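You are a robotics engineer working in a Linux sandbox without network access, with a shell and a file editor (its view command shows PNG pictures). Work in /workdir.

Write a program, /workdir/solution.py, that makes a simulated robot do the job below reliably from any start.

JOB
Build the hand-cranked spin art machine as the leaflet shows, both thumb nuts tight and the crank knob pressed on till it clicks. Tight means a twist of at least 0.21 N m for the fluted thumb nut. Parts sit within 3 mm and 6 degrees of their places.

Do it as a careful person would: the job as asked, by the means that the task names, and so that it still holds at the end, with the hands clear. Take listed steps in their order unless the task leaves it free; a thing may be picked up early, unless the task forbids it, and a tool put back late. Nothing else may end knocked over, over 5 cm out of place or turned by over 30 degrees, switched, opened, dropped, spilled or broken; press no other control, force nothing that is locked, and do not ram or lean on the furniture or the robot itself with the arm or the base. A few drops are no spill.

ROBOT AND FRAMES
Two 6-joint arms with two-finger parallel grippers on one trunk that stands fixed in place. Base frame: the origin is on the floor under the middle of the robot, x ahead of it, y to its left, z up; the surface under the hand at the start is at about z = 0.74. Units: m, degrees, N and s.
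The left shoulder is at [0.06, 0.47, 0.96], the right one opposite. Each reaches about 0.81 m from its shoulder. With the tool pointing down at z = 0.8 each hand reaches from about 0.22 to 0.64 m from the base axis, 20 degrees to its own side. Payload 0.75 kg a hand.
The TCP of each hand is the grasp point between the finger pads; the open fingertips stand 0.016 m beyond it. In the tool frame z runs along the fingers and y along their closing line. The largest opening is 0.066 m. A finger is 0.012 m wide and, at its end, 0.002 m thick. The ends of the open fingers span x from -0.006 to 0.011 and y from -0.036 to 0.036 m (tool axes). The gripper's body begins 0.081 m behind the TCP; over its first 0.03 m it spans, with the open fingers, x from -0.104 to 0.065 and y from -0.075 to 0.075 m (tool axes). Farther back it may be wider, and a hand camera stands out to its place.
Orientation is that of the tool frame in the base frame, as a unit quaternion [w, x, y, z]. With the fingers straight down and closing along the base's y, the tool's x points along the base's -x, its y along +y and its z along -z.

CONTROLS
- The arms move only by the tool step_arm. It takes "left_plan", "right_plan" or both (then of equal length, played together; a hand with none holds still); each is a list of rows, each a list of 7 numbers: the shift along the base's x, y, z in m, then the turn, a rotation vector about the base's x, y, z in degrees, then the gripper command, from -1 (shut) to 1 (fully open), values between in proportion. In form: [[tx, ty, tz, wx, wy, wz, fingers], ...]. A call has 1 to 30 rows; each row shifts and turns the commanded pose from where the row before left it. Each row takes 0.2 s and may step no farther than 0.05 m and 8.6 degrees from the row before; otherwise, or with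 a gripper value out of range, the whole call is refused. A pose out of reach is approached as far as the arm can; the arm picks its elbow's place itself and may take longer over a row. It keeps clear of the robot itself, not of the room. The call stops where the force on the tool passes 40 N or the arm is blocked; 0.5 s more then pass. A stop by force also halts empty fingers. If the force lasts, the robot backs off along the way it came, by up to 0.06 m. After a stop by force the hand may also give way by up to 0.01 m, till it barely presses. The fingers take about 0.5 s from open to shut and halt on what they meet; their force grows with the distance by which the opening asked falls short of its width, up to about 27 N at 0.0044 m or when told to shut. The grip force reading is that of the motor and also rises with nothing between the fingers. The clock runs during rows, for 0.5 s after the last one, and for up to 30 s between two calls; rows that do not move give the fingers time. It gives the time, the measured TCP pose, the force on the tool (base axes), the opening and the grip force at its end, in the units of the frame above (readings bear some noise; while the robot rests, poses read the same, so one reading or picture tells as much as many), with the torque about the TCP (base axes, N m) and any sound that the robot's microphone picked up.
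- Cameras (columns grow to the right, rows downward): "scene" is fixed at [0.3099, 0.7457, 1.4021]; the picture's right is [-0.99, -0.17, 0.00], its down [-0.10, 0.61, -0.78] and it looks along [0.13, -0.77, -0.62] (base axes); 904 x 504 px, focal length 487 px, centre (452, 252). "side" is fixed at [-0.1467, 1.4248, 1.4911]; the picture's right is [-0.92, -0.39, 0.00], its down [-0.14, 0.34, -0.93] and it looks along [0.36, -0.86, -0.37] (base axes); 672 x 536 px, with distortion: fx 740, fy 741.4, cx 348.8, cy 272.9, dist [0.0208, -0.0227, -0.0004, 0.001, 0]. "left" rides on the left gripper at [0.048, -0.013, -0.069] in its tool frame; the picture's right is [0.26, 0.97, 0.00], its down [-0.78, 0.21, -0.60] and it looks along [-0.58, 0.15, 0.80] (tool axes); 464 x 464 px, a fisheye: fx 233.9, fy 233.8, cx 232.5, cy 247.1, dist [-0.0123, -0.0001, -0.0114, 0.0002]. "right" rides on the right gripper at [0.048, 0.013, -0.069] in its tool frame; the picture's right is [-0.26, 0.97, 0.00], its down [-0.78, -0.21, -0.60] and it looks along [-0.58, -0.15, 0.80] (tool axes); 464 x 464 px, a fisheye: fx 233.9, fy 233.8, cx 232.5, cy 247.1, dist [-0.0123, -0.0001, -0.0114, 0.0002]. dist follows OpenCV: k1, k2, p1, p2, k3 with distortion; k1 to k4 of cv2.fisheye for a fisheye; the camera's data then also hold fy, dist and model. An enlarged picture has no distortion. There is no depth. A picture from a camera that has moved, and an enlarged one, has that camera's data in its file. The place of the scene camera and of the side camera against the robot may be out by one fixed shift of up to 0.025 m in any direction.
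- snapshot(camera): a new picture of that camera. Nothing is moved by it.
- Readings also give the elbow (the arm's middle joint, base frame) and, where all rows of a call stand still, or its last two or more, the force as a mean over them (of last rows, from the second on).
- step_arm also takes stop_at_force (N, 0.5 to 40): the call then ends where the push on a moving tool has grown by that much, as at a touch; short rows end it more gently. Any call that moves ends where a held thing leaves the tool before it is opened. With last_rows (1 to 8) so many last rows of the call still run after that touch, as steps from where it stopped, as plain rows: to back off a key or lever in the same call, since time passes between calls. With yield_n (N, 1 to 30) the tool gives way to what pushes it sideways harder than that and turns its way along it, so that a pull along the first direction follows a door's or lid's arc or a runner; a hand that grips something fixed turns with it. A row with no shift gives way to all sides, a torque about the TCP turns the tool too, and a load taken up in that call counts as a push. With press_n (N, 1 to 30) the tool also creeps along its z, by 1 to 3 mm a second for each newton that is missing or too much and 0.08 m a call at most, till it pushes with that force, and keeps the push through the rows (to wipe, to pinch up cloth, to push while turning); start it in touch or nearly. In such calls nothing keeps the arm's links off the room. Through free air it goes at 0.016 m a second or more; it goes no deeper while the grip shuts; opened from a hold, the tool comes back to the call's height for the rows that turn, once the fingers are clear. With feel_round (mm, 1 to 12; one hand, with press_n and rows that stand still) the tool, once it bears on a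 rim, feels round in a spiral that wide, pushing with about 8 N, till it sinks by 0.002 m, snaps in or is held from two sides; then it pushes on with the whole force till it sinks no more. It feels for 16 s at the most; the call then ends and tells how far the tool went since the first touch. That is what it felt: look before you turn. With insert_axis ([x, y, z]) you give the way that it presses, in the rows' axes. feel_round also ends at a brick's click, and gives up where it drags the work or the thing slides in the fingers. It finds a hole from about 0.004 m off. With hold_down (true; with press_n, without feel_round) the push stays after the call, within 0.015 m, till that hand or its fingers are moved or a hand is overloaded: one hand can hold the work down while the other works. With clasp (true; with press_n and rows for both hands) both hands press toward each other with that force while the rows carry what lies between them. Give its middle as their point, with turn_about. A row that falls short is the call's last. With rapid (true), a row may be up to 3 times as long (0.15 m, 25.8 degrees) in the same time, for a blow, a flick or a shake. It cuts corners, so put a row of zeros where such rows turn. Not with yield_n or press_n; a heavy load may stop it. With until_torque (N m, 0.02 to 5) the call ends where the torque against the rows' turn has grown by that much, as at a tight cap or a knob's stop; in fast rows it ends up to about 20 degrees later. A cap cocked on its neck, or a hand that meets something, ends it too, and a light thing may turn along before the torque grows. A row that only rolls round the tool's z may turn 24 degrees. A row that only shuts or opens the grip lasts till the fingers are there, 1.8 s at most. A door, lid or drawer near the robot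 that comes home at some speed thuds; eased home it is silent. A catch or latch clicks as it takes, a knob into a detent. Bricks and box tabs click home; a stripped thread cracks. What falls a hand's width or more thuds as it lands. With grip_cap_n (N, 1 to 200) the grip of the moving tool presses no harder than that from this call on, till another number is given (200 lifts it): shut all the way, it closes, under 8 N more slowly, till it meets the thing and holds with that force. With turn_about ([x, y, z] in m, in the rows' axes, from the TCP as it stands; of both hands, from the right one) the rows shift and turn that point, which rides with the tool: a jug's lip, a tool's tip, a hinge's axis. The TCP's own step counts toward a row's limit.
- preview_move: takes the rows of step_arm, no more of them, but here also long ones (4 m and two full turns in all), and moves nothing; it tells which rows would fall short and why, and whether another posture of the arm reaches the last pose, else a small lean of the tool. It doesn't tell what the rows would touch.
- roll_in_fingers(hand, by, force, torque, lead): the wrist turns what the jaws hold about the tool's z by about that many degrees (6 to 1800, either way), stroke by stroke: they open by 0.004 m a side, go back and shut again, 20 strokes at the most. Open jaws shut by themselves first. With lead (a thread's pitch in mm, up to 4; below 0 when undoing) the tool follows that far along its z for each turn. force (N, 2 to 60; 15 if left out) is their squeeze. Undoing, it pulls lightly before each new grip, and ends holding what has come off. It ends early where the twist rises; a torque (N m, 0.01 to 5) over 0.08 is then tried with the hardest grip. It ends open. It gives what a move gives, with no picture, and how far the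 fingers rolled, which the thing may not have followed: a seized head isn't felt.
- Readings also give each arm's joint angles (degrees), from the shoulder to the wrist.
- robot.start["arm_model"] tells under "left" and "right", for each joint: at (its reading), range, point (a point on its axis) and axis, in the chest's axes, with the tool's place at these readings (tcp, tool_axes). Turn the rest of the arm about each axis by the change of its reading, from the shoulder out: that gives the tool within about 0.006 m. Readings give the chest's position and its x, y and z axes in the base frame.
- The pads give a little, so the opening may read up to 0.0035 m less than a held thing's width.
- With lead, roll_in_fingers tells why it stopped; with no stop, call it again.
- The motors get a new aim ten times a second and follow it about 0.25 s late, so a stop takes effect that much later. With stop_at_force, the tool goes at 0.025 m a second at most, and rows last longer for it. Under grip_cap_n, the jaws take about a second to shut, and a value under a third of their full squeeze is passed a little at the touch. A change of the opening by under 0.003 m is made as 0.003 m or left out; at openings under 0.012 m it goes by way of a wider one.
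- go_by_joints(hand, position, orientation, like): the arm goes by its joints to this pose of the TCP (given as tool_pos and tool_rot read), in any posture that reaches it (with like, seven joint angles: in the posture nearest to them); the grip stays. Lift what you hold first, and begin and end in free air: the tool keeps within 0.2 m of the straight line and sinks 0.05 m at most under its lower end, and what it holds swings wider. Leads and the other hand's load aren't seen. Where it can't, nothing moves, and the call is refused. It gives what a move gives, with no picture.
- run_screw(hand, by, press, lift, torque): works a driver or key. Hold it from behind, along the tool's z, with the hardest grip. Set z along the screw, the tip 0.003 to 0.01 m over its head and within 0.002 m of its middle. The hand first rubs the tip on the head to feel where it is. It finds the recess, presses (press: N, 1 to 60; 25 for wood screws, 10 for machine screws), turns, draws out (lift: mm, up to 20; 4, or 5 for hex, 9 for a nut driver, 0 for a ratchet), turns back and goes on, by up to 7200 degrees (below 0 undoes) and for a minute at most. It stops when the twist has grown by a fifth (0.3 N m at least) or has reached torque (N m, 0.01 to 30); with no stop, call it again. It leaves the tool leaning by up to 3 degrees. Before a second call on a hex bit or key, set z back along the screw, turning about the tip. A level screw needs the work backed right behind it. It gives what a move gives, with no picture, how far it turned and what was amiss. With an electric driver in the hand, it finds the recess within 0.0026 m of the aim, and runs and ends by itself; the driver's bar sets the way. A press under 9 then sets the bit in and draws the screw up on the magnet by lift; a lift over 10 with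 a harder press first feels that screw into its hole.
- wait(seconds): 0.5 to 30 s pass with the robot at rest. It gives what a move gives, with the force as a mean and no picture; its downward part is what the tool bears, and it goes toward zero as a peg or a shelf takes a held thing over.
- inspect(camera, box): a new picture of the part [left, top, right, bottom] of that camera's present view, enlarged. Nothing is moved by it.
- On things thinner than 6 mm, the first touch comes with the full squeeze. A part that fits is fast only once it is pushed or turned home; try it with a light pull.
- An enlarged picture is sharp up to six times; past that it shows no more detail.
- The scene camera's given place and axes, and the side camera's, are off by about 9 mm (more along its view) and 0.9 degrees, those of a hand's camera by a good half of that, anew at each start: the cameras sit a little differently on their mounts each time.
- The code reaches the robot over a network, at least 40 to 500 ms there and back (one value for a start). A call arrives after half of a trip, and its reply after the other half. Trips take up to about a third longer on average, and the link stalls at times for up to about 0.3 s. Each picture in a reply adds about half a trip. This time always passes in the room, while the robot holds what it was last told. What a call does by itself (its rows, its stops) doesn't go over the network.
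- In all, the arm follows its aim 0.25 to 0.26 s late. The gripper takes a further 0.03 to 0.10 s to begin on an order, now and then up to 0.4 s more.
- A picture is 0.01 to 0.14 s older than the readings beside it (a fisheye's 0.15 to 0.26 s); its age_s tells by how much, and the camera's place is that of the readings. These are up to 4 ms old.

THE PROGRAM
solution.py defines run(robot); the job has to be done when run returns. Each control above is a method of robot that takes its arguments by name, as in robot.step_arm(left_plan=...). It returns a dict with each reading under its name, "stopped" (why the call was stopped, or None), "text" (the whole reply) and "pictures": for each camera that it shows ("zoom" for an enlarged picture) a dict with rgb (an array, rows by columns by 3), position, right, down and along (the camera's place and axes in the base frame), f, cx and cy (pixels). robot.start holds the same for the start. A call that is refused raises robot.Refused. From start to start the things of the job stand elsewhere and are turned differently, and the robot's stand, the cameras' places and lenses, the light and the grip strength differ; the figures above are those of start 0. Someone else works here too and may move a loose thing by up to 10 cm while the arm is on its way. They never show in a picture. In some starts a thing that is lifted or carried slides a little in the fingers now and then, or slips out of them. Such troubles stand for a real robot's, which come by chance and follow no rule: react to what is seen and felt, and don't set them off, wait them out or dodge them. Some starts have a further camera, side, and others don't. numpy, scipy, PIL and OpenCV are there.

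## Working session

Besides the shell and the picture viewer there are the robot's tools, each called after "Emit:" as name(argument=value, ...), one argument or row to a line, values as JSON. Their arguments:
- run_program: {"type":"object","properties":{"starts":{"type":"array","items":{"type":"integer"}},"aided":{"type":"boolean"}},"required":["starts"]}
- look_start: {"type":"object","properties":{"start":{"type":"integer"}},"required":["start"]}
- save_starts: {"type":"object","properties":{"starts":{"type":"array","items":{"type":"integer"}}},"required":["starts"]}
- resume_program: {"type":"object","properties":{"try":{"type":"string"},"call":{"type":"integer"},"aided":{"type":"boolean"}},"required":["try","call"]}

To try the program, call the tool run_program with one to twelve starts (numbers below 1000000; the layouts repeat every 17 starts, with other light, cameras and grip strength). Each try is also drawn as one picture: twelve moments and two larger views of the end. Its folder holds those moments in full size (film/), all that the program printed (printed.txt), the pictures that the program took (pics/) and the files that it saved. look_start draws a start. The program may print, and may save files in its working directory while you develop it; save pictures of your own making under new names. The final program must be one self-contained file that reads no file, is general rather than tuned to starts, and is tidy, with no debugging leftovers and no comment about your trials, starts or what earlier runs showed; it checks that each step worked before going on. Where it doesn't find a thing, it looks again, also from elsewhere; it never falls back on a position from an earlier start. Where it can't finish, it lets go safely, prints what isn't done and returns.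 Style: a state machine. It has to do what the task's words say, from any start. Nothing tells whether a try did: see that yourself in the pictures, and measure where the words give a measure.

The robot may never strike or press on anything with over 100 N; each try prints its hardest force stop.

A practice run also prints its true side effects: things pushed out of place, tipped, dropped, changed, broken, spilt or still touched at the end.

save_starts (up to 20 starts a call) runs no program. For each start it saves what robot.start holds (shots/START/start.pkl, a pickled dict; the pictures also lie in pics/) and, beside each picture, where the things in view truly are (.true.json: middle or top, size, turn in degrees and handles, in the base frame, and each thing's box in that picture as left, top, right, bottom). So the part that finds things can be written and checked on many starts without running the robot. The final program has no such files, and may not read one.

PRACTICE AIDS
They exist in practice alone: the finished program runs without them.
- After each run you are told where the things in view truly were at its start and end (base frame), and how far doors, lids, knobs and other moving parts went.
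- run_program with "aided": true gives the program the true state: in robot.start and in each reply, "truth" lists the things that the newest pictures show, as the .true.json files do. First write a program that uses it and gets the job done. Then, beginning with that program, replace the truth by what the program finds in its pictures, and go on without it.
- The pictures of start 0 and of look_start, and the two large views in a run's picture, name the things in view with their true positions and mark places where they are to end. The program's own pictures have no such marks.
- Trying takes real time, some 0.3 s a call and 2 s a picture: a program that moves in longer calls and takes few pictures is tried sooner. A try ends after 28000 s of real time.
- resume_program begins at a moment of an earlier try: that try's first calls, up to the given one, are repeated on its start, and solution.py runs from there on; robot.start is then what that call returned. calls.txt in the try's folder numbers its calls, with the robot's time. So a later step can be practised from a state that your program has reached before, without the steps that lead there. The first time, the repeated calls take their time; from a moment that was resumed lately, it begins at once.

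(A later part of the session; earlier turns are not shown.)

Emit:
run_program(
  starts=[104,105,106,107,108,109,110,111,112,113,114,115],
)

```text
start 104: the program ran to its end; ended at 1951 s after 1278 calls; force stops 1, the hardest at 41 N; side effects: none; picture: runs/034_start104/film.png
truly, at the start (base frame, m): spin art base middle [0.384, -0.05, 0.777], turned -90.0 degrees; brass bush middle [0.212, -0.064, 0.744], turned 123.0 degrees; brass bush middle [0.235, 0.079, 0.744], turned -126.0 degrees; brass bush middle [0.209, 0.181, 0.744], turned 171.0 degrees; crank gear middle [0.513, -0.326, 0.767], turned -80.0 degrees; double gear middle [0.505, -0.478, 0.755], turned -71.0 degrees; spindle gear middle [0.379, -0.569, 0.775], turned 80.0 degrees; spacer pillar middle [0.278, -0.053, 0.76], turned -151.0 degrees; spacer pillar middle [0.277, 0.193, 0.76], turned 180.0 degrees; bridge bar middle [0.542, -0.035, 0.75], turned -91.0 degrees; spin paint bottle middle [0.272, -0.123, 0.784], turned -137.0 degrees; spin paint bottle middle [0.252, -0.479, 0.784], turned -38.0 degrees; splash bowl middle [0.302, 0.328, 0.766], turned -174.0 degrees; canvas cradle middle [0.388, -0.326, 0.752], turned -93.0 degrees; mini canvas middle [0.248, -0.395, 0.748], turned 170.0 degrees; guard ring middle [0.572, 0.391, 0.748], turned 150.0 degrees
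truly, at the end (base frame, m): spin art base middle [0.385, -0.049, 0.777], turned -91.0 degrees; brass bush middle [0.385, -0.061, 0.761], turned 3.0 degrees; brass bush middle [0.383, -0.134, 0.761], turned 99.0 degrees; brass bush middle [0.385, 0.007, 0.761], turned 10.0 degrees; crank gear middle [0.383, -0.134, 0.792], turned -91.0 degrees; double gear middle [0.384, -0.061, 0.78], turned -15.0 degrees; spindle gear middle [0.385, 0.008, 0.8], turned 178.0 degrees; spacer pillar middle [0.382, -0.207, 0.777], turned -175.0 degrees; spacer pillar middle [0.387, 0.109, 0.777], turned -155.0 degrees; bridge bar middle [0.384, -0.048, 0.808], turned -91.0 degrees; spin paint bottle middle [0.338, 0.11, 0.801], turned -138.0 degrees; spin paint bottle middle [0.437, 0.109, 0.801], turned 69.0 degrees; splash bowl middle [0.385, 0.008, 0.832], turned 171.0 degrees; canvas cradle middle [0.385, 0.008, 0.835], turned -92.0 degrees; mini canvas middle [0.386, 0.008, 0.848], turned 88.0 degrees; guard ring middle [0.384, 0.008, 0.858], turned 105.0 degrees
Setback: stopped in row 1 (left hand): the force on the tool passed its limit at 41 N (the readings are from after the stop); the commanded pose is now the measured one.
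The nut holds a twist of 0.37 N m.
The nut holds a twist of 0.36 N m.
Setback: the fingers missed the pink bottle.
Setback: stopped in row 5 (right hand): the held thing left the tool; the commanded pose is now the measured one.
Setback: the crank arm does not go on.
Done: all parts are in their seats, the nuts are tight and the knob has clicked.

start 105: the program ran to its end; ended at 2028 s after 1208 calls; force stops 0; side effects: none; picture: runs/034_start105/film.png
truly, at the start (base frame, m): spin art base middle [0.478, -0.022, 0.777], turned -92.0 degrees; brass bush middle [0.345, -0.036, 0.744], turned -119.0 degrees; brass bush middle [0.304, 0.088, 0.744], turned 154.0 degrees; brass bush middle [0.329, -0.243, 0.744], turned -37.0 degrees; crank gear middle [0.597, -0.309, 0.767], turned -88.0 degrees; double gear middle [0.672, -0.48, 0.755], turned -177.0 degrees; spindle gear middle [0.518, -0.548, 0.775], turned -31.0 degrees; spacer pillar middle [0.368, 0.112, 0.76], turned 36.0 degrees; spacer pillar middle [0.323, 0.205, 0.76], turned 38.0 degrees; bridge bar middle [0.606, -0.055, 0.75], turned -92.0 degrees; spin paint bottle middle [0.476, -0.395, 0.784], turned -179.0 degrees; spin paint bottle middle [0.352, -0.346, 0.784], turned -122.0 degrees; splash bowl middle [0.417, 0.356, 0.766], turned 175.0 degrees; canvas cradle middle [0.452, -0.308, 0.752], turned 3.0 degrees; mini canvas middle [0.357, -0.465, 0.748], turned 104.0 degrees; guard ring middle [0.683, 0.379, 0.748], turned -78.0 degrees
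truly, at the end (base frame, m): spin art base middle [0.476, -0.023, 0.777], turned -93.0 degrees; crank gear middle [0.471, -0.108, 0.792], turned -92.0 degrees; double gear middle [0.475, -0.035, 0.78], turned -123.0 degrees; spindle gear middle [0.478, 0.033, 0.8], turned -4.0 degrees; spacer pillar middle [0.468, -0.181, 0.777], turned 17.0 degrees; spacer pillar middle [0.483, 0.135, 0.777], turned 50.0 degrees; bridge bar middle [0.476, -0.023, 0.808], turned -93.0 degrees; spin paint bottle middle [0.434, 0.137, 0.801], turned -61.0 degrees; spin paint bottle middle [0.533, 0.133, 0.801], turned -96.0 degrees; splash bowl middle [0.479, 0.033, 0.832], turned 107.0 degrees; canvas cradle middle [0.479, 0.032, 0.835], turned -93.0 degrees; mini canvas middle [0.478, 0.032, 0.848], turned 87.0 degrees; guard ring middle [0.478, 0.034, 0.858], turned -125.0 degrees; crank arm middle [0.47, -0.124, 0.821], turned -94.0 degrees; fluted thumb nut middle [0.483, 0.135, 0.816], turned 175.0 degrees; fluted thumb nut middle [0.468, -0.181, 0.816], turned 41.0 degrees
The nut holds a twist of 0.34 N m.
The nut holds a twist of 0.38 N m.
Done: all parts are in their seats, the nuts are tight and the knob has clicked.

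start 106: the program ran to its end; ended at 1843 s after 1136 calls; force stops 0; side effects: none; picture: runs/034_start106/film.png
truly, at the start (base frame, m): spin art base middle [0.449, -0.062, 0.777], turned -91.0 degrees; brass bush middle [0.273, -0.066, 0.744], turned -172.0 degrees; brass bush middle [0.325, -0.079, 0.744], turned -162.0 degrees; brass bush middle [0.327, 0.024, 0.744], turned 27.0 degrees; crank gear middle [0.525, -0.323, 0.767], turned -90.0 degrees; double gear middle [0.449, -0.445, 0.755], turned -90.0 degrees; spindle gear middle [0.557, -0.432, 0.775], turned -128.0 degrees; spacer pillar middle [0.278, 0.046, 0.76], turned -40.0 degrees; spacer pillar middle [0.343, 0.124, 0.76], turned 36.0 degrees; bridge bar middle [0.572, -0.056, 0.75], turned -89.0 degrees; spin paint bottle middle [0.301, -0.276, 0.784], turned -133.0 degrees; spin paint bottle middle [0.545, -0.563, 0.784], turned -173.0 degrees; splash bowl middle [0.337, 0.297, 0.766], turned -77.0 degrees; canvas cradle middle [0.671, -0.355, 0.752], turned -106.0 degrees; mini canvas middle [0.316, -0.474, 0.748], turned 34.0 degrees; guard ring middle [0.568, 0.307, 0.748], turned -179.0 degrees
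truly, at the end (base frame, m): spin art base middle [0.448, -0.062, 0.777], turned -91.0 degrees; brass bush middle [0.447, -0.074, 0.761], turned -174.0 degrees; brass bush middle [0.446, -0.146, 0.761], turned -134.0 degrees; brass bush middle [0.449, -0.005, 0.761], turned -97.0 degrees; crank gear middle [0.446, -0.147, 0.792], turned -89.0 degrees; double gear middle [0.447, -0.073, 0.78], turned -46.0 degrees; spindle gear middle [0.449, -0.006, 0.8], turned -94.0 degrees; spacer pillar middle [0.444, -0.22, 0.777], turned -56.0 degrees; spacer pillar middle [0.452, 0.096, 0.777], turned 30.0 degrees; bridge bar middle [0.448, -0.062, 0.808], turned -91.0 degrees; spin paint bottle middle [0.401, 0.097, 0.801], turned 136.0 degrees; spin paint bottle middle [0.501, 0.095, 0.801], turned -54.0 degrees; splash bowl middle [0.45, -0.006, 0.832], turned -139.0 degrees; canvas cradle middle [0.449, -0.006, 0.835], turned -91.0 degrees; mini canvas middle [0.449, -0.005, 0.848], turned -91.0 degrees; guard ring middle [0.45, -0.006, 0.858], turned -165.0 degrees
Setback: the bridge does not go on.
The nut holds a twist of 0.43 N m.
The nut holds a twist of 0.36 N m.
Done: all parts are in their seats, the nuts are tight and the knob has clicked.

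start 107: the program ran to its end; ended at 1528 s after 1194 calls; force stops 0; side effects: none; picture: runs/034_start107/film.png
truly, at the start (base frame, m): spin art base middle [0.474, -0.011, 0.777], turned -88.0 degrees; brass bush middle [0.355, 0.011, 0.744], turned 89.0 degrees; brass bush middle [0.392, 0.235, 0.744], turned -23.0 degrees; brass bush middle [0.348, -0.183, 0.744], turned -168.0 degrees; crank gear middle [0.618, -0.28, 0.767], turned -74.0 degrees; double gear middle [0.48, -0.498, 0.755], turned 85.0 degrees; spindle gear middle [0.376, -0.505, 0.775], turned -138.0 degrees; spacer pillar middle [0.288, -0.286, 0.76], turned 117.0 degrees; spacer pillar middle [0.309, 0.02, 0.76], turned -116.0 degrees; bridge bar middle [0.606, -0.009, 0.75], turned -90.0 degrees; spin paint bottle middle [0.601, -0.425, 0.784], turned 25.0 degrees; spin paint bottle middle [0.34, -0.276, 0.784], turned 103.0 degrees; splash bowl middle [0.407, 0.383, 0.766], turned -73.0 degrees; canvas cradle middle [0.468, -0.267, 0.752], turned 3.0 degrees; mini canvas middle [0.37, -0.362, 0.748], turned 11.0 degrees; guard ring middle [0.715, 0.391, 0.748], turned 94.0 degrees
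truly, at the end (base frame, m): spin art base middle [0.472, -0.01, 0.777], turned -88.0 degrees; brass bush middle [0.473, -0.022, 0.761], turned -28.0 degrees; brass bush middle [0.47, 0.046, 0.761], turned -67.0 degrees; brass bush middle [0.476, -0.095, 0.761], turned -61.0 degrees; crank gear middle [0.476, -0.095, 0.792], turned 2.0 degrees; double gear middle [0.473, -0.022, 0.78], turned 142.0 degrees; spindle gear middle [0.47, 0.046, 0.8], turned 3.0 degrees; spacer pillar middle [0.466, 0.148, 0.777], turned -122.0 degrees; spacer pillar middle [0.478, -0.168, 0.777], turned -145.0 degrees; bridge bar middle [0.473, -0.011, 0.808], turned -88.0 degrees; spin paint bottle middle [0.417, 0.146, 0.801], turned 132.0 degrees; spin paint bottle middle [0.517, 0.149, 0.801], turned 134.0 degrees; splash bowl middle [0.471, 0.045, 0.832], turned -117.0 degrees; canvas cradle middle [0.47, 0.046, 0.835], turned 92.0 degrees; mini canvas middle [0.471, 0.045, 0.848], turned 92.0 degrees; guard ring middle [0.471, 0.046, 0.858], turned 4.0 degrees
The nut holds a twist of 0.37 N m.
The nut holds a twist of 0.30 N m.
Done: all parts are in their seats, the nuts are tight and the knob has clicked.

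start 108: the program ran to its end; ended at 1810 s after 1403 calls; force stops 0; side effects: none; picture: runs/034_start108/film.png
truly, at the start (base frame, m): spin art base middle [0.484, 0.0, 0.777], turned -90.0 degrees; brass bush middle [0.336, 0.157, 0.744], turned 28.0 degrees; brass bush middle [0.362, 0.026, 0.744], turned -99.0 degrees; brass bush middle [0.31, -0.153, 0.744], turned 85.0 degrees; crank gear middle [0.643, -0.293, 0.767], turned -115.0 degrees; double gear middle [0.448, -0.507, 0.755], turned 133.0 degrees; spindle gear middle [0.708, -0.419, 0.775], turned 168.0 degrees; spacer pillar middle [0.377, 0.094, 0.76], turned 125.0 degrees; spacer pillar middle [0.318, -0.285, 0.76], turned 86.0 degrees; bridge bar middle [0.595, 0.033, 0.75], turned -90.0 degrees; spin paint bottle middle [0.31, -0.477, 0.784], turned 81.0 degrees; spin paint bottle middle [0.599, -0.468, 0.784], turned -69.0 degrees; splash bowl middle [0.37, 0.378, 0.766], turned -180.0 degrees; canvas cradle middle [0.495, -0.278, 0.752], turned -110.0 degrees; mini canvas middle [0.353, -0.35, 0.748], turned -17.0 degrees; guard ring middle [0.585, 0.391, 0.748], turned 72.0 degrees
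truly, at the end (base frame, m): spin art base middle [0.482, 0.0, 0.777], turned -90.0 degrees; brass bush middle [0.482, 0.056, 0.761], turned 71.0 degrees; brass bush middle [0.481, -0.011, 0.761], turned -73.0 degrees; brass bush middle [0.481, -0.085, 0.761], turned 63.0 degrees; crank gear middle [0.481, -0.085, 0.792], turned -92.0 degrees; double gear middle [0.481, -0.012, 0.78], turned -162.0 degrees; spindle gear middle [0.482, 0.056, 0.8], turned -90.0 degrees; spacer pillar middle [0.483, 0.159, 0.777], turned 141.0 degrees; spacer pillar middle [0.48, -0.158, 0.777], turned 100.0 degrees; bridge bar middle [0.481, 0.0, 0.808], turned -90.0 degrees; spin paint bottle middle [0.433, 0.159, 0.801], turned -160.0 degrees; spin paint bottle middle [0.534, 0.157, 0.801], turned 50.0 degrees; splash bowl middle [0.481, 0.056, 0.832], turned 150.0 degrees; canvas cradle middle [0.482, 0.056, 0.835], turned 90.0 degrees; mini canvas middle [0.483, 0.056, 0.848], turned 90.0 degrees; guard ring middle [0.482, 0.055, 0.858], turned 57.0 degrees
Setback: stopped in row 5 (right hand): the held thing left the tool; the commanded pose is now the measured one.
Setback: the crank gear has slipped.
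Setback: the crank gear is not in its seat.
The nut holds a twist of 0.37 N m.
The nut holds a twist of 0.34 N m.
Setback: stopped in row 5 (right hand): the held thing left the tool; the commanded pose is now the measured one.
Done: all parts are in their seats, the nuts are tight and the knob has clicked.

start 109: the program ran to its end; ended at 1937 s after 1217 calls; force stops 0; side effects: none; picture: runs/034_start109/film.png
truly, at the start (base frame, m): spin art base middle [0.363, 0.088, 0.777], turned -87.0 degrees; brass bush middle [0.208, 0.132, 0.744], turned -62.0 degrees; brass bush middle [0.306, 0.341, 0.744], turned -176.0 degrees; brass bush middle [0.246, -0.053, 0.744], turned -134.0 degrees; crank gear middle [0.478, -0.171, 0.767], turned -91.0 degrees; double gear middle [0.399, -0.295, 0.755], turned -90.0 degrees; spindle gear middle [0.409, -0.437, 0.775], turned -108.0 degrees; spacer pillar middle [0.242, 0.181, 0.76], turned 33.0 degrees; spacer pillar middle [0.268, -0.142, 0.76], turned 22.0 degrees; bridge bar middle [0.516, 0.099, 0.75], turned 94.0 degrees; spin paint bottle middle [0.27, -0.189, 0.784], turned -31.0 degrees; spin paint bottle middle [0.541, -0.326, 0.784], turned 114.0 degrees; splash bowl middle [0.294, 0.504, 0.766], turned 4.0 degrees; canvas cradle middle [0.627, -0.243, 0.752], turned 95.0 degrees; mini canvas middle [0.249, -0.341, 0.748], turned 6.0 degrees; guard ring middle [0.515, 0.459, 0.748], turned -95.0 degrees
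truly, at the end (base frame, m): spin art base middle [0.362, 0.088, 0.777], turned -87.0 degrees; brass bush middle [0.366, 0.003, 0.761], turned 157.0 degrees; crank gear middle [0.366, 0.003, 0.792], turned -87.0 degrees; double gear middle [0.362, 0.075, 0.78], turned -13.0 degrees; spindle gear middle [0.359, 0.143, 0.8], turned 88.0 degrees; spacer pillar middle [0.354, 0.245, 0.777], turned 155.0 degrees; spacer pillar middle [0.369, -0.07, 0.777], turned 56.0 degrees; bridge bar middle [0.362, 0.087, 0.808], turned -87.0 degrees; spin paint bottle middle [0.305, 0.243, 0.801], turned 2.0 degrees; spin paint bottle middle [0.405, 0.247, 0.801], turned -124.0 degrees; splash bowl middle [0.36, 0.143, 0.832], turned -56.0 degrees; canvas cradle middle [0.359, 0.143, 0.835], turned 92.0 degrees; mini canvas middle [0.36, 0.144, 0.848], turned -88.0 degrees; guard ring middle [0.36, 0.143, 0.858], turned -154.0 degrees; crank arm middle [0.366, -0.014, 0.821], turned -89.0 degrees; fluted thumb nut middle [0.355, 0.246, 0.816], turned -170.0 degrees
The nut holds a twist of 0.30 N m.
The nut holds a twist of 0.32 N m.
Done: all parts are in their seats, the nuts are tight and the knob has clicked.

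start 110: the program ran to its end; ended at 1671 s after 1182 calls; force stops 0; side effects: none; picture: runs/034_start110/film.png
truly, at the start (base frame, m): spin art base middle [0.395, -0.106, 0.777], turned -90.0 degrees; brass bush middle [0.263, -0.075, 0.744], turned -55.0 degrees; brass bush middle [0.246, -0.123, 0.744], turned -31.0 degrees; brass bush middle [0.241, -0.202, 0.744], turned -176.0 degrees; crank gear middle [0.525, -0.4, 0.767], turned -90.0 degrees; double gear middle [0.52, -0.571, 0.755], turned -145.0 degrees; spindle gear middle [0.425, -0.454, 0.775], turned -176.0 degrees; spacer pillar middle [0.285, 0.075, 0.76], turned 1.0 degrees; spacer pillar middle [0.288, -0.012, 0.76], turned 82.0 degrees; bridge bar middle [0.52, -0.086, 0.75], turned -90.0 degrees; spin paint bottle middle [0.274, -0.274, 0.784], turned 93.0 degrees; spin paint bottle middle [0.233, -0.327, 0.784], turned 159.0 degrees; splash bowl middle [0.311, 0.278, 0.766], turned -90.0 degrees; canvas cradle middle [0.376, -0.338, 0.752], turned -4.0 degrees; mini canvas middle [0.321, -0.445, 0.748], turned 13.0 degrees; guard ring middle [0.591, 0.326, 0.748], turned -158.0 degrees
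truly, at the end (base frame, m): spin art base middle [0.392, -0.107, 0.777], turned -90.0 degrees; brass bush middle [0.392, -0.118, 0.761], turned 147.0 degrees; brass bush middle [0.392, -0.191, 0.761], turned -136.0 degrees; brass bush middle [0.392, -0.051, 0.761], turned 77.0 degrees; crank gear middle [0.392, -0.192, 0.792], turned -92.0 degrees; double gear middle [0.392, -0.118, 0.78], turned -89.0 degrees; spindle gear middle [0.393, -0.05, 0.8], turned -93.0 degrees; spacer pillar middle [0.394, 0.052, 0.777], turned 25.0 degrees; spacer pillar middle [0.391, -0.265, 0.777], turned 31.0 degrees; bridge bar middle [0.392, -0.107, 0.808], turned -90.0 degrees; spin paint bottle middle [0.344, 0.051, 0.801], turned 92.0 degrees; spin paint bottle middle [0.444, 0.052, 0.801], turned 70.0 degrees; splash bowl middle [0.393, -0.051, 0.832], turned -60.0 degrees; canvas cradle middle [0.393, -0.05, 0.835], turned 90.0 degrees; mini canvas middle [0.394, -0.05, 0.848], turned 90.0 degrees; guard ring middle [0.393, -0.052, 0.858], turned -127.0 degrees
The nut holds a twist of 0.39 N m.
The nut holds a twist of 0.33 N m.
Done: all parts are in their seats, the nuts are tight and the knob has clicked.

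start 111: the program ran to its end; ended at 1612 s after 1276 calls; force stops 0; side effects: none; picture: runs/034_start111/film.png
truly, at the start (base frame, m): spin art base middle [0.391, -0.069, 0.777], turned -89.0 degrees; brass bush middle [0.273, -0.068, 0.744], turned -90.0 degrees; brass bush middle [0.254, 0.241, 0.744], turned 98.0 degrees; brass bush middle [0.197, 0.184, 0.744], turned -174.0 degrees; crank gear middle [0.541, -0.382, 0.767], turned 7.0 degrees; double gear middle [0.399, -0.445, 0.755], turned -90.0 degrees; spindle gear middle [0.523, -0.526, 0.775], turned -69.0 degrees; spacer pillar middle [0.263, 0.053, 0.76], turned -85.0 degrees; spacer pillar middle [0.263, -0.168, 0.76], turned 13.0 degrees; bridge bar middle [0.542, -0.055, 0.75], turned -84.0 degrees; spin paint bottle middle [0.381, -0.575, 0.784], turned 121.0 degrees; spin paint bottle middle [0.434, -0.335, 0.784], turned -171.0 degrees; splash bowl middle [0.3, 0.371, 0.766], turned 164.0 degrees; canvas cradle middle [0.336, -0.297, 0.752], turned 3.0 degrees; mini canvas middle [0.239, -0.451, 0.748], turned 115.0 degrees; guard ring middle [0.677, 0.311, 0.748], turned 3.0 degrees
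truly, at the end (base frame, m): spin art base middle [0.387, -0.068, 0.777], turned -89.0 degrees; brass bush middle [0.389, -0.153, 0.761], turned -44.0 degrees; brass bush middle [0.387, -0.013, 0.761], turned -153.0 degrees; brass bush middle [0.387, -0.08, 0.761], turned -71.0 degrees; crank gear middle [0.389, -0.153, 0.792], turned 3.0 degrees; double gear middle [0.388, -0.08, 0.78], turned -47.0 degrees; spindle gear middle [0.386, -0.012, 0.8], turned 0.0 degrees; spacer pillar middle [0.389, -0.226, 0.777], turned -83.0 degrees; spacer pillar middle [0.385, 0.09, 0.777], turned -123.0 degrees; bridge bar middle [0.388, -0.067, 0.808], turned -89.0 degrees; spin paint bottle middle [0.335, 0.089, 0.801], turned -163.0 degrees; spin paint bottle middle [0.435, 0.091, 0.801], turned -5.0 degrees; splash bowl middle [0.387, -0.012, 0.832], turned 104.0 degrees; canvas cradle middle [0.386, -0.012, 0.835], turned 91.0 degrees; mini canvas middle [0.386, -0.012, 0.848], turned 90.0 degrees; guard ring middle [0.388, -0.011, 0.858], turned -57.0 degrees
The nut holds a twist of 0.36 N m.
The nut holds a twist of 0.34 N m.
Done: all parts are in their seats, the nuts are tight and the knob has clicked.

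start 112: the program ran to its end; ended at 2040 s after 1270 calls; force stops 0; side effects: none; picture: runs/034_start112/film.png
truly, at the start (base frame, m): spin art base middle [0.395, -0.054, 0.777], turned -91.0 degrees; brass bush middle [0.213, -0.054, 0.744], turned 11.0 degrees; brass bush middle [0.208, 0.021, 0.744], turned 12.0 degrees; brass bush middle [0.358, 0.188, 0.744], turned -90.0 degrees; crank gear middle [0.682, -0.32, 0.767], turned -161.0 degrees; double gear middle [0.466, -0.428, 0.755], turned -88.0 degrees; spindle gear middle [0.615, -0.451, 0.775], turned -153.0 degrees; spacer pillar middle [0.27, -0.061, 0.76], turned -21.0 degrees; spacer pillar middle [0.236, 0.058, 0.76], turned 169.0 degrees; bridge bar middle [0.524, -0.052, 0.75], turned -88.0 degrees; spin paint bottle middle [0.371, -0.44, 0.784], turned 40.0 degrees; spin paint bottle middle [0.227, -0.33, 0.784], turned 31.0 degrees; splash bowl middle [0.318, 0.372, 0.766], turned 10.0 degrees; canvas cradle middle [0.347, -0.294, 0.752], turned 10.0 degrees; mini canvas middle [0.309, -0.519, 0.748], turned -15.0 degrees; guard ring middle [0.549, 0.36, 0.748], turned 111.0 degrees
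truly, at the end (base frame, m): spin art base middle [0.394, -0.055, 0.777], turned -92.0 degrees; brass bush middle [0.391, -0.14, 0.761], turned -127.0 degrees; brass bush middle [0.395, 0.001, 0.761], turned -126.0 degrees; brass bush middle [0.394, -0.067, 0.761], turned -134.0 degrees; crank gear middle [0.392, -0.14, 0.792], turned 176.0 degrees; double gear middle [0.393, -0.067, 0.78], turned -30.0 degrees; spindle gear middle [0.395, 0.001, 0.8], turned -91.0 degrees; spacer pillar middle [0.398, 0.103, 0.777], turned 82.0 degrees; spacer pillar middle [0.39, -0.213, 0.777], turned 14.0 degrees; bridge bar middle [0.393, -0.055, 0.808], turned -92.0 degrees; spin paint bottle middle [0.348, 0.104, 0.801], turned 127.0 degrees; spin paint bottle middle [0.447, 0.101, 0.801], turned 134.0 degrees; splash bowl middle [0.396, 0.0, 0.832], turned -82.0 degrees; canvas cradle middle [0.395, 0.001, 0.835], turned 90.0 degrees; mini canvas middle [0.395, 0.001, 0.848], turned 91.0 degrees; guard ring middle [0.396, -0.001, 0.858], turned 65.0 degrees
Setback: the bridge is not in its seat.
The nut holds a twist of 0.42 N m.
The nut holds a twist of 0.31 N m.
Done: all parts are in their seats, the nuts are tight and the knob has clicked.

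start 113: the program ran to its end; ended at 1709 s after 1195 calls; force stops 0; side effects: none; picture: runs/034_start113/film.png
truly, at the start (base frame, m): spin art base middle [0.384, 0.05, 0.777], turned -90.0 degrees; brass bush middle [0.283, 0.197, 0.744], turned 15.0 degrees; brass bush middle [0.212, 0.079, 0.744], turned -7.0 degrees; brass bush middle [0.272, 0.075, 0.744], turned -125.0 degrees; crank gear middle [0.546, -0.234, 0.767], turned -84.0 degrees; double gear middle [0.397, -0.319, 0.755], turned -89.0 degrees; spindle gear middle [0.482, -0.413, 0.775], turned 108.0 degrees; spacer pillar middle [0.225, 0.022, 0.76], turned 27.0 degrees; spacer pillar middle [0.347, -0.228, 0.76], turned -146.0 degrees; bridge bar middle [0.543, 0.051, 0.75], turned -89.0 degrees; spin paint bottle middle [0.234, -0.479, 0.784], turned -9.0 degrees; spin paint bottle middle [0.563, -0.414, 0.784], turned 140.0 degrees; splash bowl middle [0.327, 0.381, 0.766], turned -87.0 degrees; canvas cradle middle [0.356, -0.505, 0.752], turned 21.0 degrees; mini canvas middle [0.275, -0.339, 0.748], turned 44.0 degrees; guard ring middle [0.558, 0.433, 0.748], turned 66.0 degrees
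truly, at the end (base frame, m): spin art base middle [0.383, 0.05, 0.777], turned -90.0 degrees; brass bush middle [0.383, -0.035, 0.761], turned -44.0 degrees; brass bush middle [0.383, 0.038, 0.761], turned 129.0 degrees; brass bush middle [0.383, 0.106, 0.761], turned -155.0 degrees; crank gear middle [0.383, -0.035, 0.792], turned -93.0 degrees; double gear middle [0.383, 0.038, 0.78], turned -33.0 degrees; spindle gear middle [0.383, 0.106, 0.8], turned -93.0 degrees; spacer pillar middle [0.383, 0.208, 0.777], turned -178.0 degrees; spacer pillar middle [0.383, -0.108, 0.777], turned -145.0 degrees; bridge bar middle [0.383, 0.05, 0.808], turned -90.0 degrees; spin paint bottle middle [0.332, 0.208, 0.801], turned 98.0 degrees; spin paint bottle middle [0.432, 0.208, 0.801], turned -97.0 degrees; splash bowl middle [0.383, 0.106, 0.832], turned -87.0 degrees; canvas cradle middle [0.383, 0.106, 0.835], turned -90.0 degrees; mini canvas middle [0.383, 0.105, 0.848], turned -90.0 degrees; guard ring middle [0.384, 0.105, 0.858], turned -10.0 degrees
Setback: the bush is not where it was.
Setback: the spindle gear does not go on.
The nut holds a twist of 0.38 N m.
The nut holds a twist of 0.40 N m.
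Setback: the crank arm does not go on.
Done: all parts are in their seats, the nuts are tight and the knob has clicked.

start 114: the program ran to its end; ended at 1775 s after 1251 calls; force stops 0; side effects: none; picture: runs/034_start114/film.png
truly, at the start (base frame, m): spin art base middle [0.384, 0.0, 0.777], turned -90.0 degrees; brass bush middle [0.227, -0.119, 0.744], turned -171.0 degrees; brass bush middle [0.262, 0.063, 0.744], turned -163.0 degrees; brass bush middle [0.227, 0.134, 0.744], turned 123.0 degrees; crank gear middle [0.489, -0.275, 0.767], turned -90.0 degrees; double gear middle [0.461, -0.429, 0.755], turned -74.0 degrees; spindle gear middle [0.587, -0.457, 0.775], turned 98.0 degrees; spacer pillar middle [0.191, -0.12, 0.76], turned -95.0 degrees; spacer pillar middle [0.576, -0.055, 0.76], turned -178.0 degrees; bridge bar middle [0.519, -0.026, 0.75], turned -90.0 degrees; spin paint bottle middle [0.341, -0.339, 0.784], turned -21.0 degrees; spin paint bottle middle [0.242, -0.236, 0.784], turned 93.0 degrees; splash bowl middle [0.387, 0.359, 0.766], turned -103.0 degrees; canvas cradle middle [0.336, -0.252, 0.752], turned -7.0 degrees; mini canvas middle [0.31, -0.521, 0.748], turned 158.0 degrees; guard ring middle [0.662, 0.284, 0.748], turned 94.0 degrees
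truly, at the end (base frame, m): spin art base middle [0.381, 0.0, 0.777], turned -90.0 degrees; crank gear middle [0.381, -0.085, 0.792], turned 1.0 degrees; double gear middle [0.381, -0.012, 0.78], turned -40.0 degrees; spindle gear middle [0.381, 0.056, 0.8], turned -180.0 degrees; spacer pillar middle [0.38, 0.159, 0.777], turned -7.0 degrees; spacer pillar middle [0.381, -0.158, 0.777], turned 165.0 degrees; bridge bar middle [0.381, 0.001, 0.808], turned -90.0 degrees; spin paint bottle middle [0.33, 0.157, 0.801], turned 145.0 degrees; spin paint bottle middle [0.431, 0.158, 0.801], turned 124.0 degrees; splash bowl middle [0.381, 0.057, 0.832], turned -59.0 degrees; canvas cradle middle [0.381, 0.057, 0.835], turned 89.0 degrees; mini canvas middle [0.381, 0.057, 0.848], turned 90.0 degrees; guard ring middle [0.381, 0.058, 0.858], turned 4.0 degrees; crank arm middle [0.382, -0.101, 0.821], turned -89.0 degrees; fluted thumb nut middle [0.38, 0.158, 0.816], turned 44.0 degrees; fluted thumb nut middle [0.382, -0.158, 0.816], turned 20.0 degrees
The nut holds a twist of 0.38 N m.
The nut holds a twist of 0.39 N m.
Setback: stopped in row 3 (left hand): the held thing left the tool; the commanded pose is now the measured one.
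Setback: stopped in row 10 (left hand): the held thing left the tool; the commanded pose is now the measured one.
Done: all parts are in their seats, the nuts are tight and the knob has clicked.

start 115: the program ran to its end; ended at 2472 s after 1423 calls; force stops 0; side effects: none; picture: runs/034_start115/film.png
truly, at the start (base frame, m): spin art base middle [0.434, 0.0, 0.777], turned -90.0 degrees; brass bush middle [0.254, -0.136, 0.744], turned -164.0 degrees; brass bush middle [0.272, 0.064, 0.744], turned 173.0 degrees; brass bush middle [0.332, 0.172, 0.744], turned -174.0 degrees; crank gear middle [0.565, -0.271, 0.767], turned -96.0 degrees; double gear middle [0.448, -0.494, 0.755], turned -178.0 degrees; spindle gear middle [0.624, -0.409, 0.775], turned 144.0 degrees; spacer pillar middle [0.283, -0.31, 0.76], turned -53.0 degrees; spacer pillar middle [0.281, -0.249, 0.76], turned -152.0 degrees; bridge bar middle [0.594, -0.014, 0.75], turned -85.0 degrees; spin paint bottle middle [0.318, -0.139, 0.784], turned -141.0 degrees; spin paint bottle middle [0.314, -0.447, 0.784], turned 166.0 degrees; splash bowl middle [0.341, 0.364, 0.766], turned -38.0 degrees; canvas cradle middle [0.403, -0.247, 0.752], turned 18.0 degrees; mini canvas middle [0.418, -0.387, 0.748], turned 169.0 degrees; guard ring middle [0.602, 0.424, 0.748], turned -154.0 degrees
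truly, at the end (base frame, m): spin art base middle [0.433, 0.0, 0.777], turned -90.0 degrees; brass bush middle [0.433, 0.055, 0.761], turned -63.0 degrees; brass bush middle [0.432, -0.085, 0.761], turned -172.0 degrees; brass bush middle [0.432, -0.013, 0.761], turned 83.0 degrees; crank gear middle [0.432, -0.085, 0.792], turned -92.0 degrees; double gear middle [0.433, -0.013, 0.78], turned -113.0 degrees; spindle gear middle [0.433, 0.056, 0.8], turned 153.0 degrees; spacer pillar middle [0.431, -0.159, 0.777], turned -63.0 degrees; spacer pillar middle [0.434, 0.158, 0.777], turned -141.0 degrees; bridge bar middle [0.433, 0.0, 0.808], turned -91.0 degrees; spin paint bottle middle [0.384, 0.158, 0.801], turned -112.0 degrees; spin paint bottle middle [0.483, 0.157, 0.801], turned -76.0 degrees; splash bowl middle [0.434, 0.056, 0.832], turned -52.0 degrees; canvas cradle middle [0.433, 0.056, 0.835], turned 63.0 degrees; mini canvas middle [0.433, 0.056, 0.848], turned 62.0 degrees; guard ring middle [0.435, 0.056, 0.858], turned -125.0 degrees
The nut holds a twist of 0.30 N m.
Setback: the nut is not in its seat.
Setback: the nut is not in its seat.
Setback: the nut is not in its seat.
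Setback: the nut is not in its seat.
The nut holds a twist of 0.35 N m.
Setback: the nut is not in its seat.
Setback: the nut is not in its seat.
The nut holds a twist of 0.35 N m.
Setback: the cradle is not where it was.
Done: all parts are in their seats, the nuts are tight and the knob has clicked.
```

```bash
cd /workdir; python3 dev/lg.py 034 | cut -c1-220
```

```text
034_start104 |2@156 
   173 ! step_arm | stops so far: 1, the hardest at 41 N | stopped in row 1 (left hand): the force on the tool passed its limit at 41 N (
   173(265s) SETBACK stopped in row 1 (left hand): the force on the tool passed its limit at 41 N (the readings are from af
   |4@268 feed12@308 ease |8@460 feed11@511 |9@516 tw0.37 |10@598 sd tw False 0.15 tw False 0.20 tw0.36 |11@745 sd sd |12@853 
   869(1322s) SETBACK the fingers missed the pink bottle
   |15@994 
   1009 ! step_arm | stops so far: 1, the hardest at 41 N | stopped in row 5 (right hand): the held thing left the tool; the commanded pos
   1009(1522s) SETBACK stopped in row 5 (right hand): the held thing left the tool; the commanded pose is now the measured on
   search |17@1085 sd feed15@1165 
   1165(1770s) SETBACK the crank arm does not go on
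   |18@1183 sd snap |19@1269 
   1278(1951s) END done 19 real 3640 cpu 176 rss 247
034_start105 |4@247 feed10@288 ease |5@303 feed17@359 ease |8@467 push |9@537 tw0.34 |10@617 sd tw0.38 |11@726 sd |12@798 sd |17@1001 sd |18@1079 sd snap |19@1175 
   1208(2028s) END done 19 real 3267 cpu 172 rss 247
034_start106 |8@416 
   448(680s) SETBACK the bridge does not go on
   |9@498 tw0.43 |10@580 sd tw0.36 |11@701 sd |17@963 sd |18@1041 sd snap |19@1127 
   1136(1842s) END done 19 real 3159 cpu 149 rss 246
034_start107 |7@368 sd |9@499 tw0.37 |10@582 feed12@621 tw0.30 |11@675 sd |12@741 sd |14@846 sd |15@919 sd |17@1021 sd |18@1091 sd snap |19@1184 
   1194(1528s) END done 19 real 2617 cpu 162 rss 246
034_start108 |0@65 
   79 ! step_arm | stopped in row 5 (right hand): the held thing left the tool; the commanded pose is now the measured one [([0.3142, -0
   79(109s) SETBACK stopped in row 5 (right hand): the held thing left the tool; the commanded pose is now the measured on
   search |3@215 
   235(285s) SETBACK the crank gear has slipped
   248(304s) SETBACK the crank gear is not in its seat
   search sd topple search sd topple search |4@372 feed10@415 ease ease |5@444 ease feed12@504 ease |9@677 tw0.37 |10@748 sd tw0.34 |11@863 sd |12@932 sd |14@1038 
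   1056 ! step_arm | stopped in row 5 (right hand): the held thing left the tool; the commanded pose is now the measured one [([0.4972, -0
   1056(1358s) SETBACK stopped in row 5 (right hand): the held thing left the tool; the commanded pose is now the measured on
   search sd |15@1135 sd |18@1277 sd snap |19@1369 
   1403(1810s) END done 19 real 3162 cpu 233 rss 250
034_start109 |5@331 ease |8@511 ease ease |9@590 tw0.30 |10@666 search sd tw0.32 |11@783 sd |12@849 sd |18@1097 sd snap |19@1185 
   1217(1937s) END done 19 real 3212 cpu 167 rss 245
034_start110 |5@267 feed25@323 ease |9@513 tw0.39 |10@588 sd sd tw0.33 |11@728 sd |17@994 sd |18@1065 sd snap |19@1145 
   1182(1671s) END done 19 real 2963 cpu 175 rss 246
034_start111 |5@318 ease |7@430 feed14@476 ease feed57@540 ease feed32@580 |9@647 tw0.36 |10@723 sd tw0.34 |11@836 sd |17@1089 sd |18@1159 sd snap |19@1246 
   1276(1612s) END done 19 real 2980 cpu 145 rss 247
034_start112 |1@111 ease |2@172 sd |8@467 ease 
   548(826s) SETBACK the bridge is not in its seat
   |9@601 tw0.42 |10@683 sd tw0.31 |11@786 sd |17@1061 sd |18@1132 sd sd snap |19@1261 
   1270(2040s) END done 19 real 3332 cpu 157 rss 244
034_start113 |0@66 
   75(112s) SETBACK the bush is not where it was
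   |2@162 search |5@295 feed20@340 
   340(450s) SETBACK the spindle gear does not go on
   feed11@361 ease ease |9@552 tw0.38 |10@629 tw0.40 |11@711 sd sd |12@812 sd |17@1028 
   1068(1503s) SETBACK the crank arm does not go on
   |18@1086 snap |19@1147 
   1195(1709s) END done 19 real 2989 cpu 158 rss 246
034_start114 |3@243 search |4@288 feed17@336 ease |7@447 sd |9@580 tw0.38 |10@658 sd tw0.39 |11@763 sd |13@877 
   894 ! step_arm | stopped in row 3 (left hand): the held thing left the tool; the commanded pose is now the measured one [([0.3993, 0.3
   894(1262s) SETBACK stopped in row 3 (left hand): the held thing left the tool; the commanded pose is now the measured one
   search sd topple search 
   946 ! step_arm | stopped in row 10 (left hand): the held thing left the tool; the commanded pose is now the measured one [([0.4158, 0.
   946(1341s) SETBACK stopped in row 10 (left hand): the held thing left the tool; the commanded pose is now the measured on
   search |17@1109 search sd |18@1189 snap |19@1241 
   1251(1774s) END done 19 real 3032 cpu 147 rss 244
034_start115 |2@174 sd |7@444 sd |9@569 tw0.30 
   633(1008s) SETBACK the nut is not in its seat
   663(1060s) SETBACK the nut is not in its seat
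   690(1111s) SETBACK the nut is not in its seat
   718(1162s) SETBACK the nut is not in its seat
   tw0.35 
   756(1226s) SETBACK the nut is not in its seat
   784(1276s) SETBACK the nut is not in its seat
   |10@808 tw0.35 |11@900 nohold@917 sd |12@964 search |13@1004 search ease |14@1056 
   1070(1786s) SETBACK the cradle is not where it was
   search sd |17@1219 sd |18@1290 sd snap |19@1383 
   1423(2472s) END done 19 real 3666 cpu 281 rss 250
```

```bash
cd /workdir; W=170 python3 dev/lg.py 034_start115 1335 1430 | grep -v "home \|push" | tail -70
```

```text
1339 hold True 96 moved(tool) [-0.8 -3.4 1.1 0.1 1.4 0 ] open 20.7
1339 CARRY 18 knob
1341 INSERT 18 knob
1344 hold True 100 moved(tool) [-0.1 0.1 -1.1 0 -2.2 0 ] open 20.7
1344 obs r d [1.3 0 -0.2 -0.1 0 -0.1] base:91 bridge:79 bowl:81 ring:77 crank arm:88
1345 sink to 23.8 [-0.4 0.1 21.3 0 0.5 0 ]
1346 sink to 19.8 [-1.2 -0.3 17.9 0.1 0.4 -0.1]
1358 feed to 9.8 True (-0.6 0.9|17.3)(0.6 0.2|16.3)(1.1 0.8|16.1)(0.3 -0.0|14.7)(0.8 0.2|14.3)(1.2 -0.5|13.7)(0.7 0.9|12.5)(0.3 -0.1|11.9)(0.0 0.2|10.4) [0.1 -1. -0.2] F 
1364 feed to 3.0 True (0.8 0.6|9.6)(0.5 0.4|8.2)(0.3 0.2|7.5)(0.2 0.2|5.5)(0.1 0.1|5.5)(0.6 0.3|3.8) [0.4 -1.7 -0.5] F [8.8 4.8 -1.2]
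1364 RELEASE 18 knob
1366 PRESS 18 knob
1370 obs r d [-0.3 0 0.1 0 0 0 ] base:88 bridge:80 bowl:77 ring:62 crank arm:83
1370 alone knob 79 [-0.3 -0.2 0.5 1.5 -0.2 0 ]
1377 ! step_arm | heard: snap [([0.4404, -0.1217, 0.8681], [3.8, 2.1, 15.7])]
1380 CHECK 18 knob
1383 obs r d [0.2 0 0.2 0 0. 0 ] base:89 bridge:82 ~bowl:67 ~ring:61 crank arm:83
1383 alone knob 81 [-0.1 -0.2 -0.7 1.5 0 0 ]
1383 CHOOSE 19 knob
1383 STRAIGHTEN 19 knob
1386 obs r d [-0.1 0.1 0.1 0 0. 0 ] base:82 bridge:80 bowl:65 ring:80
1387 turn crank arm True -1.2
1391 obs l d [5.8 -0.6 1.5 -0.7 -1.1 1.2] base:81 bridge:80 bowl:59 ring:78
1392 turn cradle True -26.8
1392 STRAIGHTEN 19 knob
1396 obs r d [-0.1 0.1 0 0 0 0 ] base:81 bridge:79 bowl:70 ring:81
1397 turn crank arm True -1.1
1401 obs l d [0.1 0 0.1 0 0 0 ] base:77 bridge:73 ~bowl:51 ring:81
1402 turn cradle True -26.6
1402 STRAIGHTEN 19 knob
1406 obs r d [-0.1 0.1 0 0 0 0. ] base:83 bridge:82 bowl:70 ring:81
1407 turn crank arm True -1.1
1411 obs l d [0. -0.1 0.1 0 0 0. ] base:76 bridge:76 bowl:61 ring:80
1412 turn cradle True -26.7
1412 STRAIGHTEN 19 knob
1416 obs r d [0. 0 0 0 0 -0.] base:82 bridge:75 bowl:73 ring:81
1417 turn crank arm True -1.1
1421 obs l d [0. 0 0 0. 0 0.] base:75 bridge:80 ~bowl:54 ring:81
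1422 turn cradle True -26.7
1422 FINISH 19 knob
1423 END done 19 real 3666 cpu 281 rss 250
```

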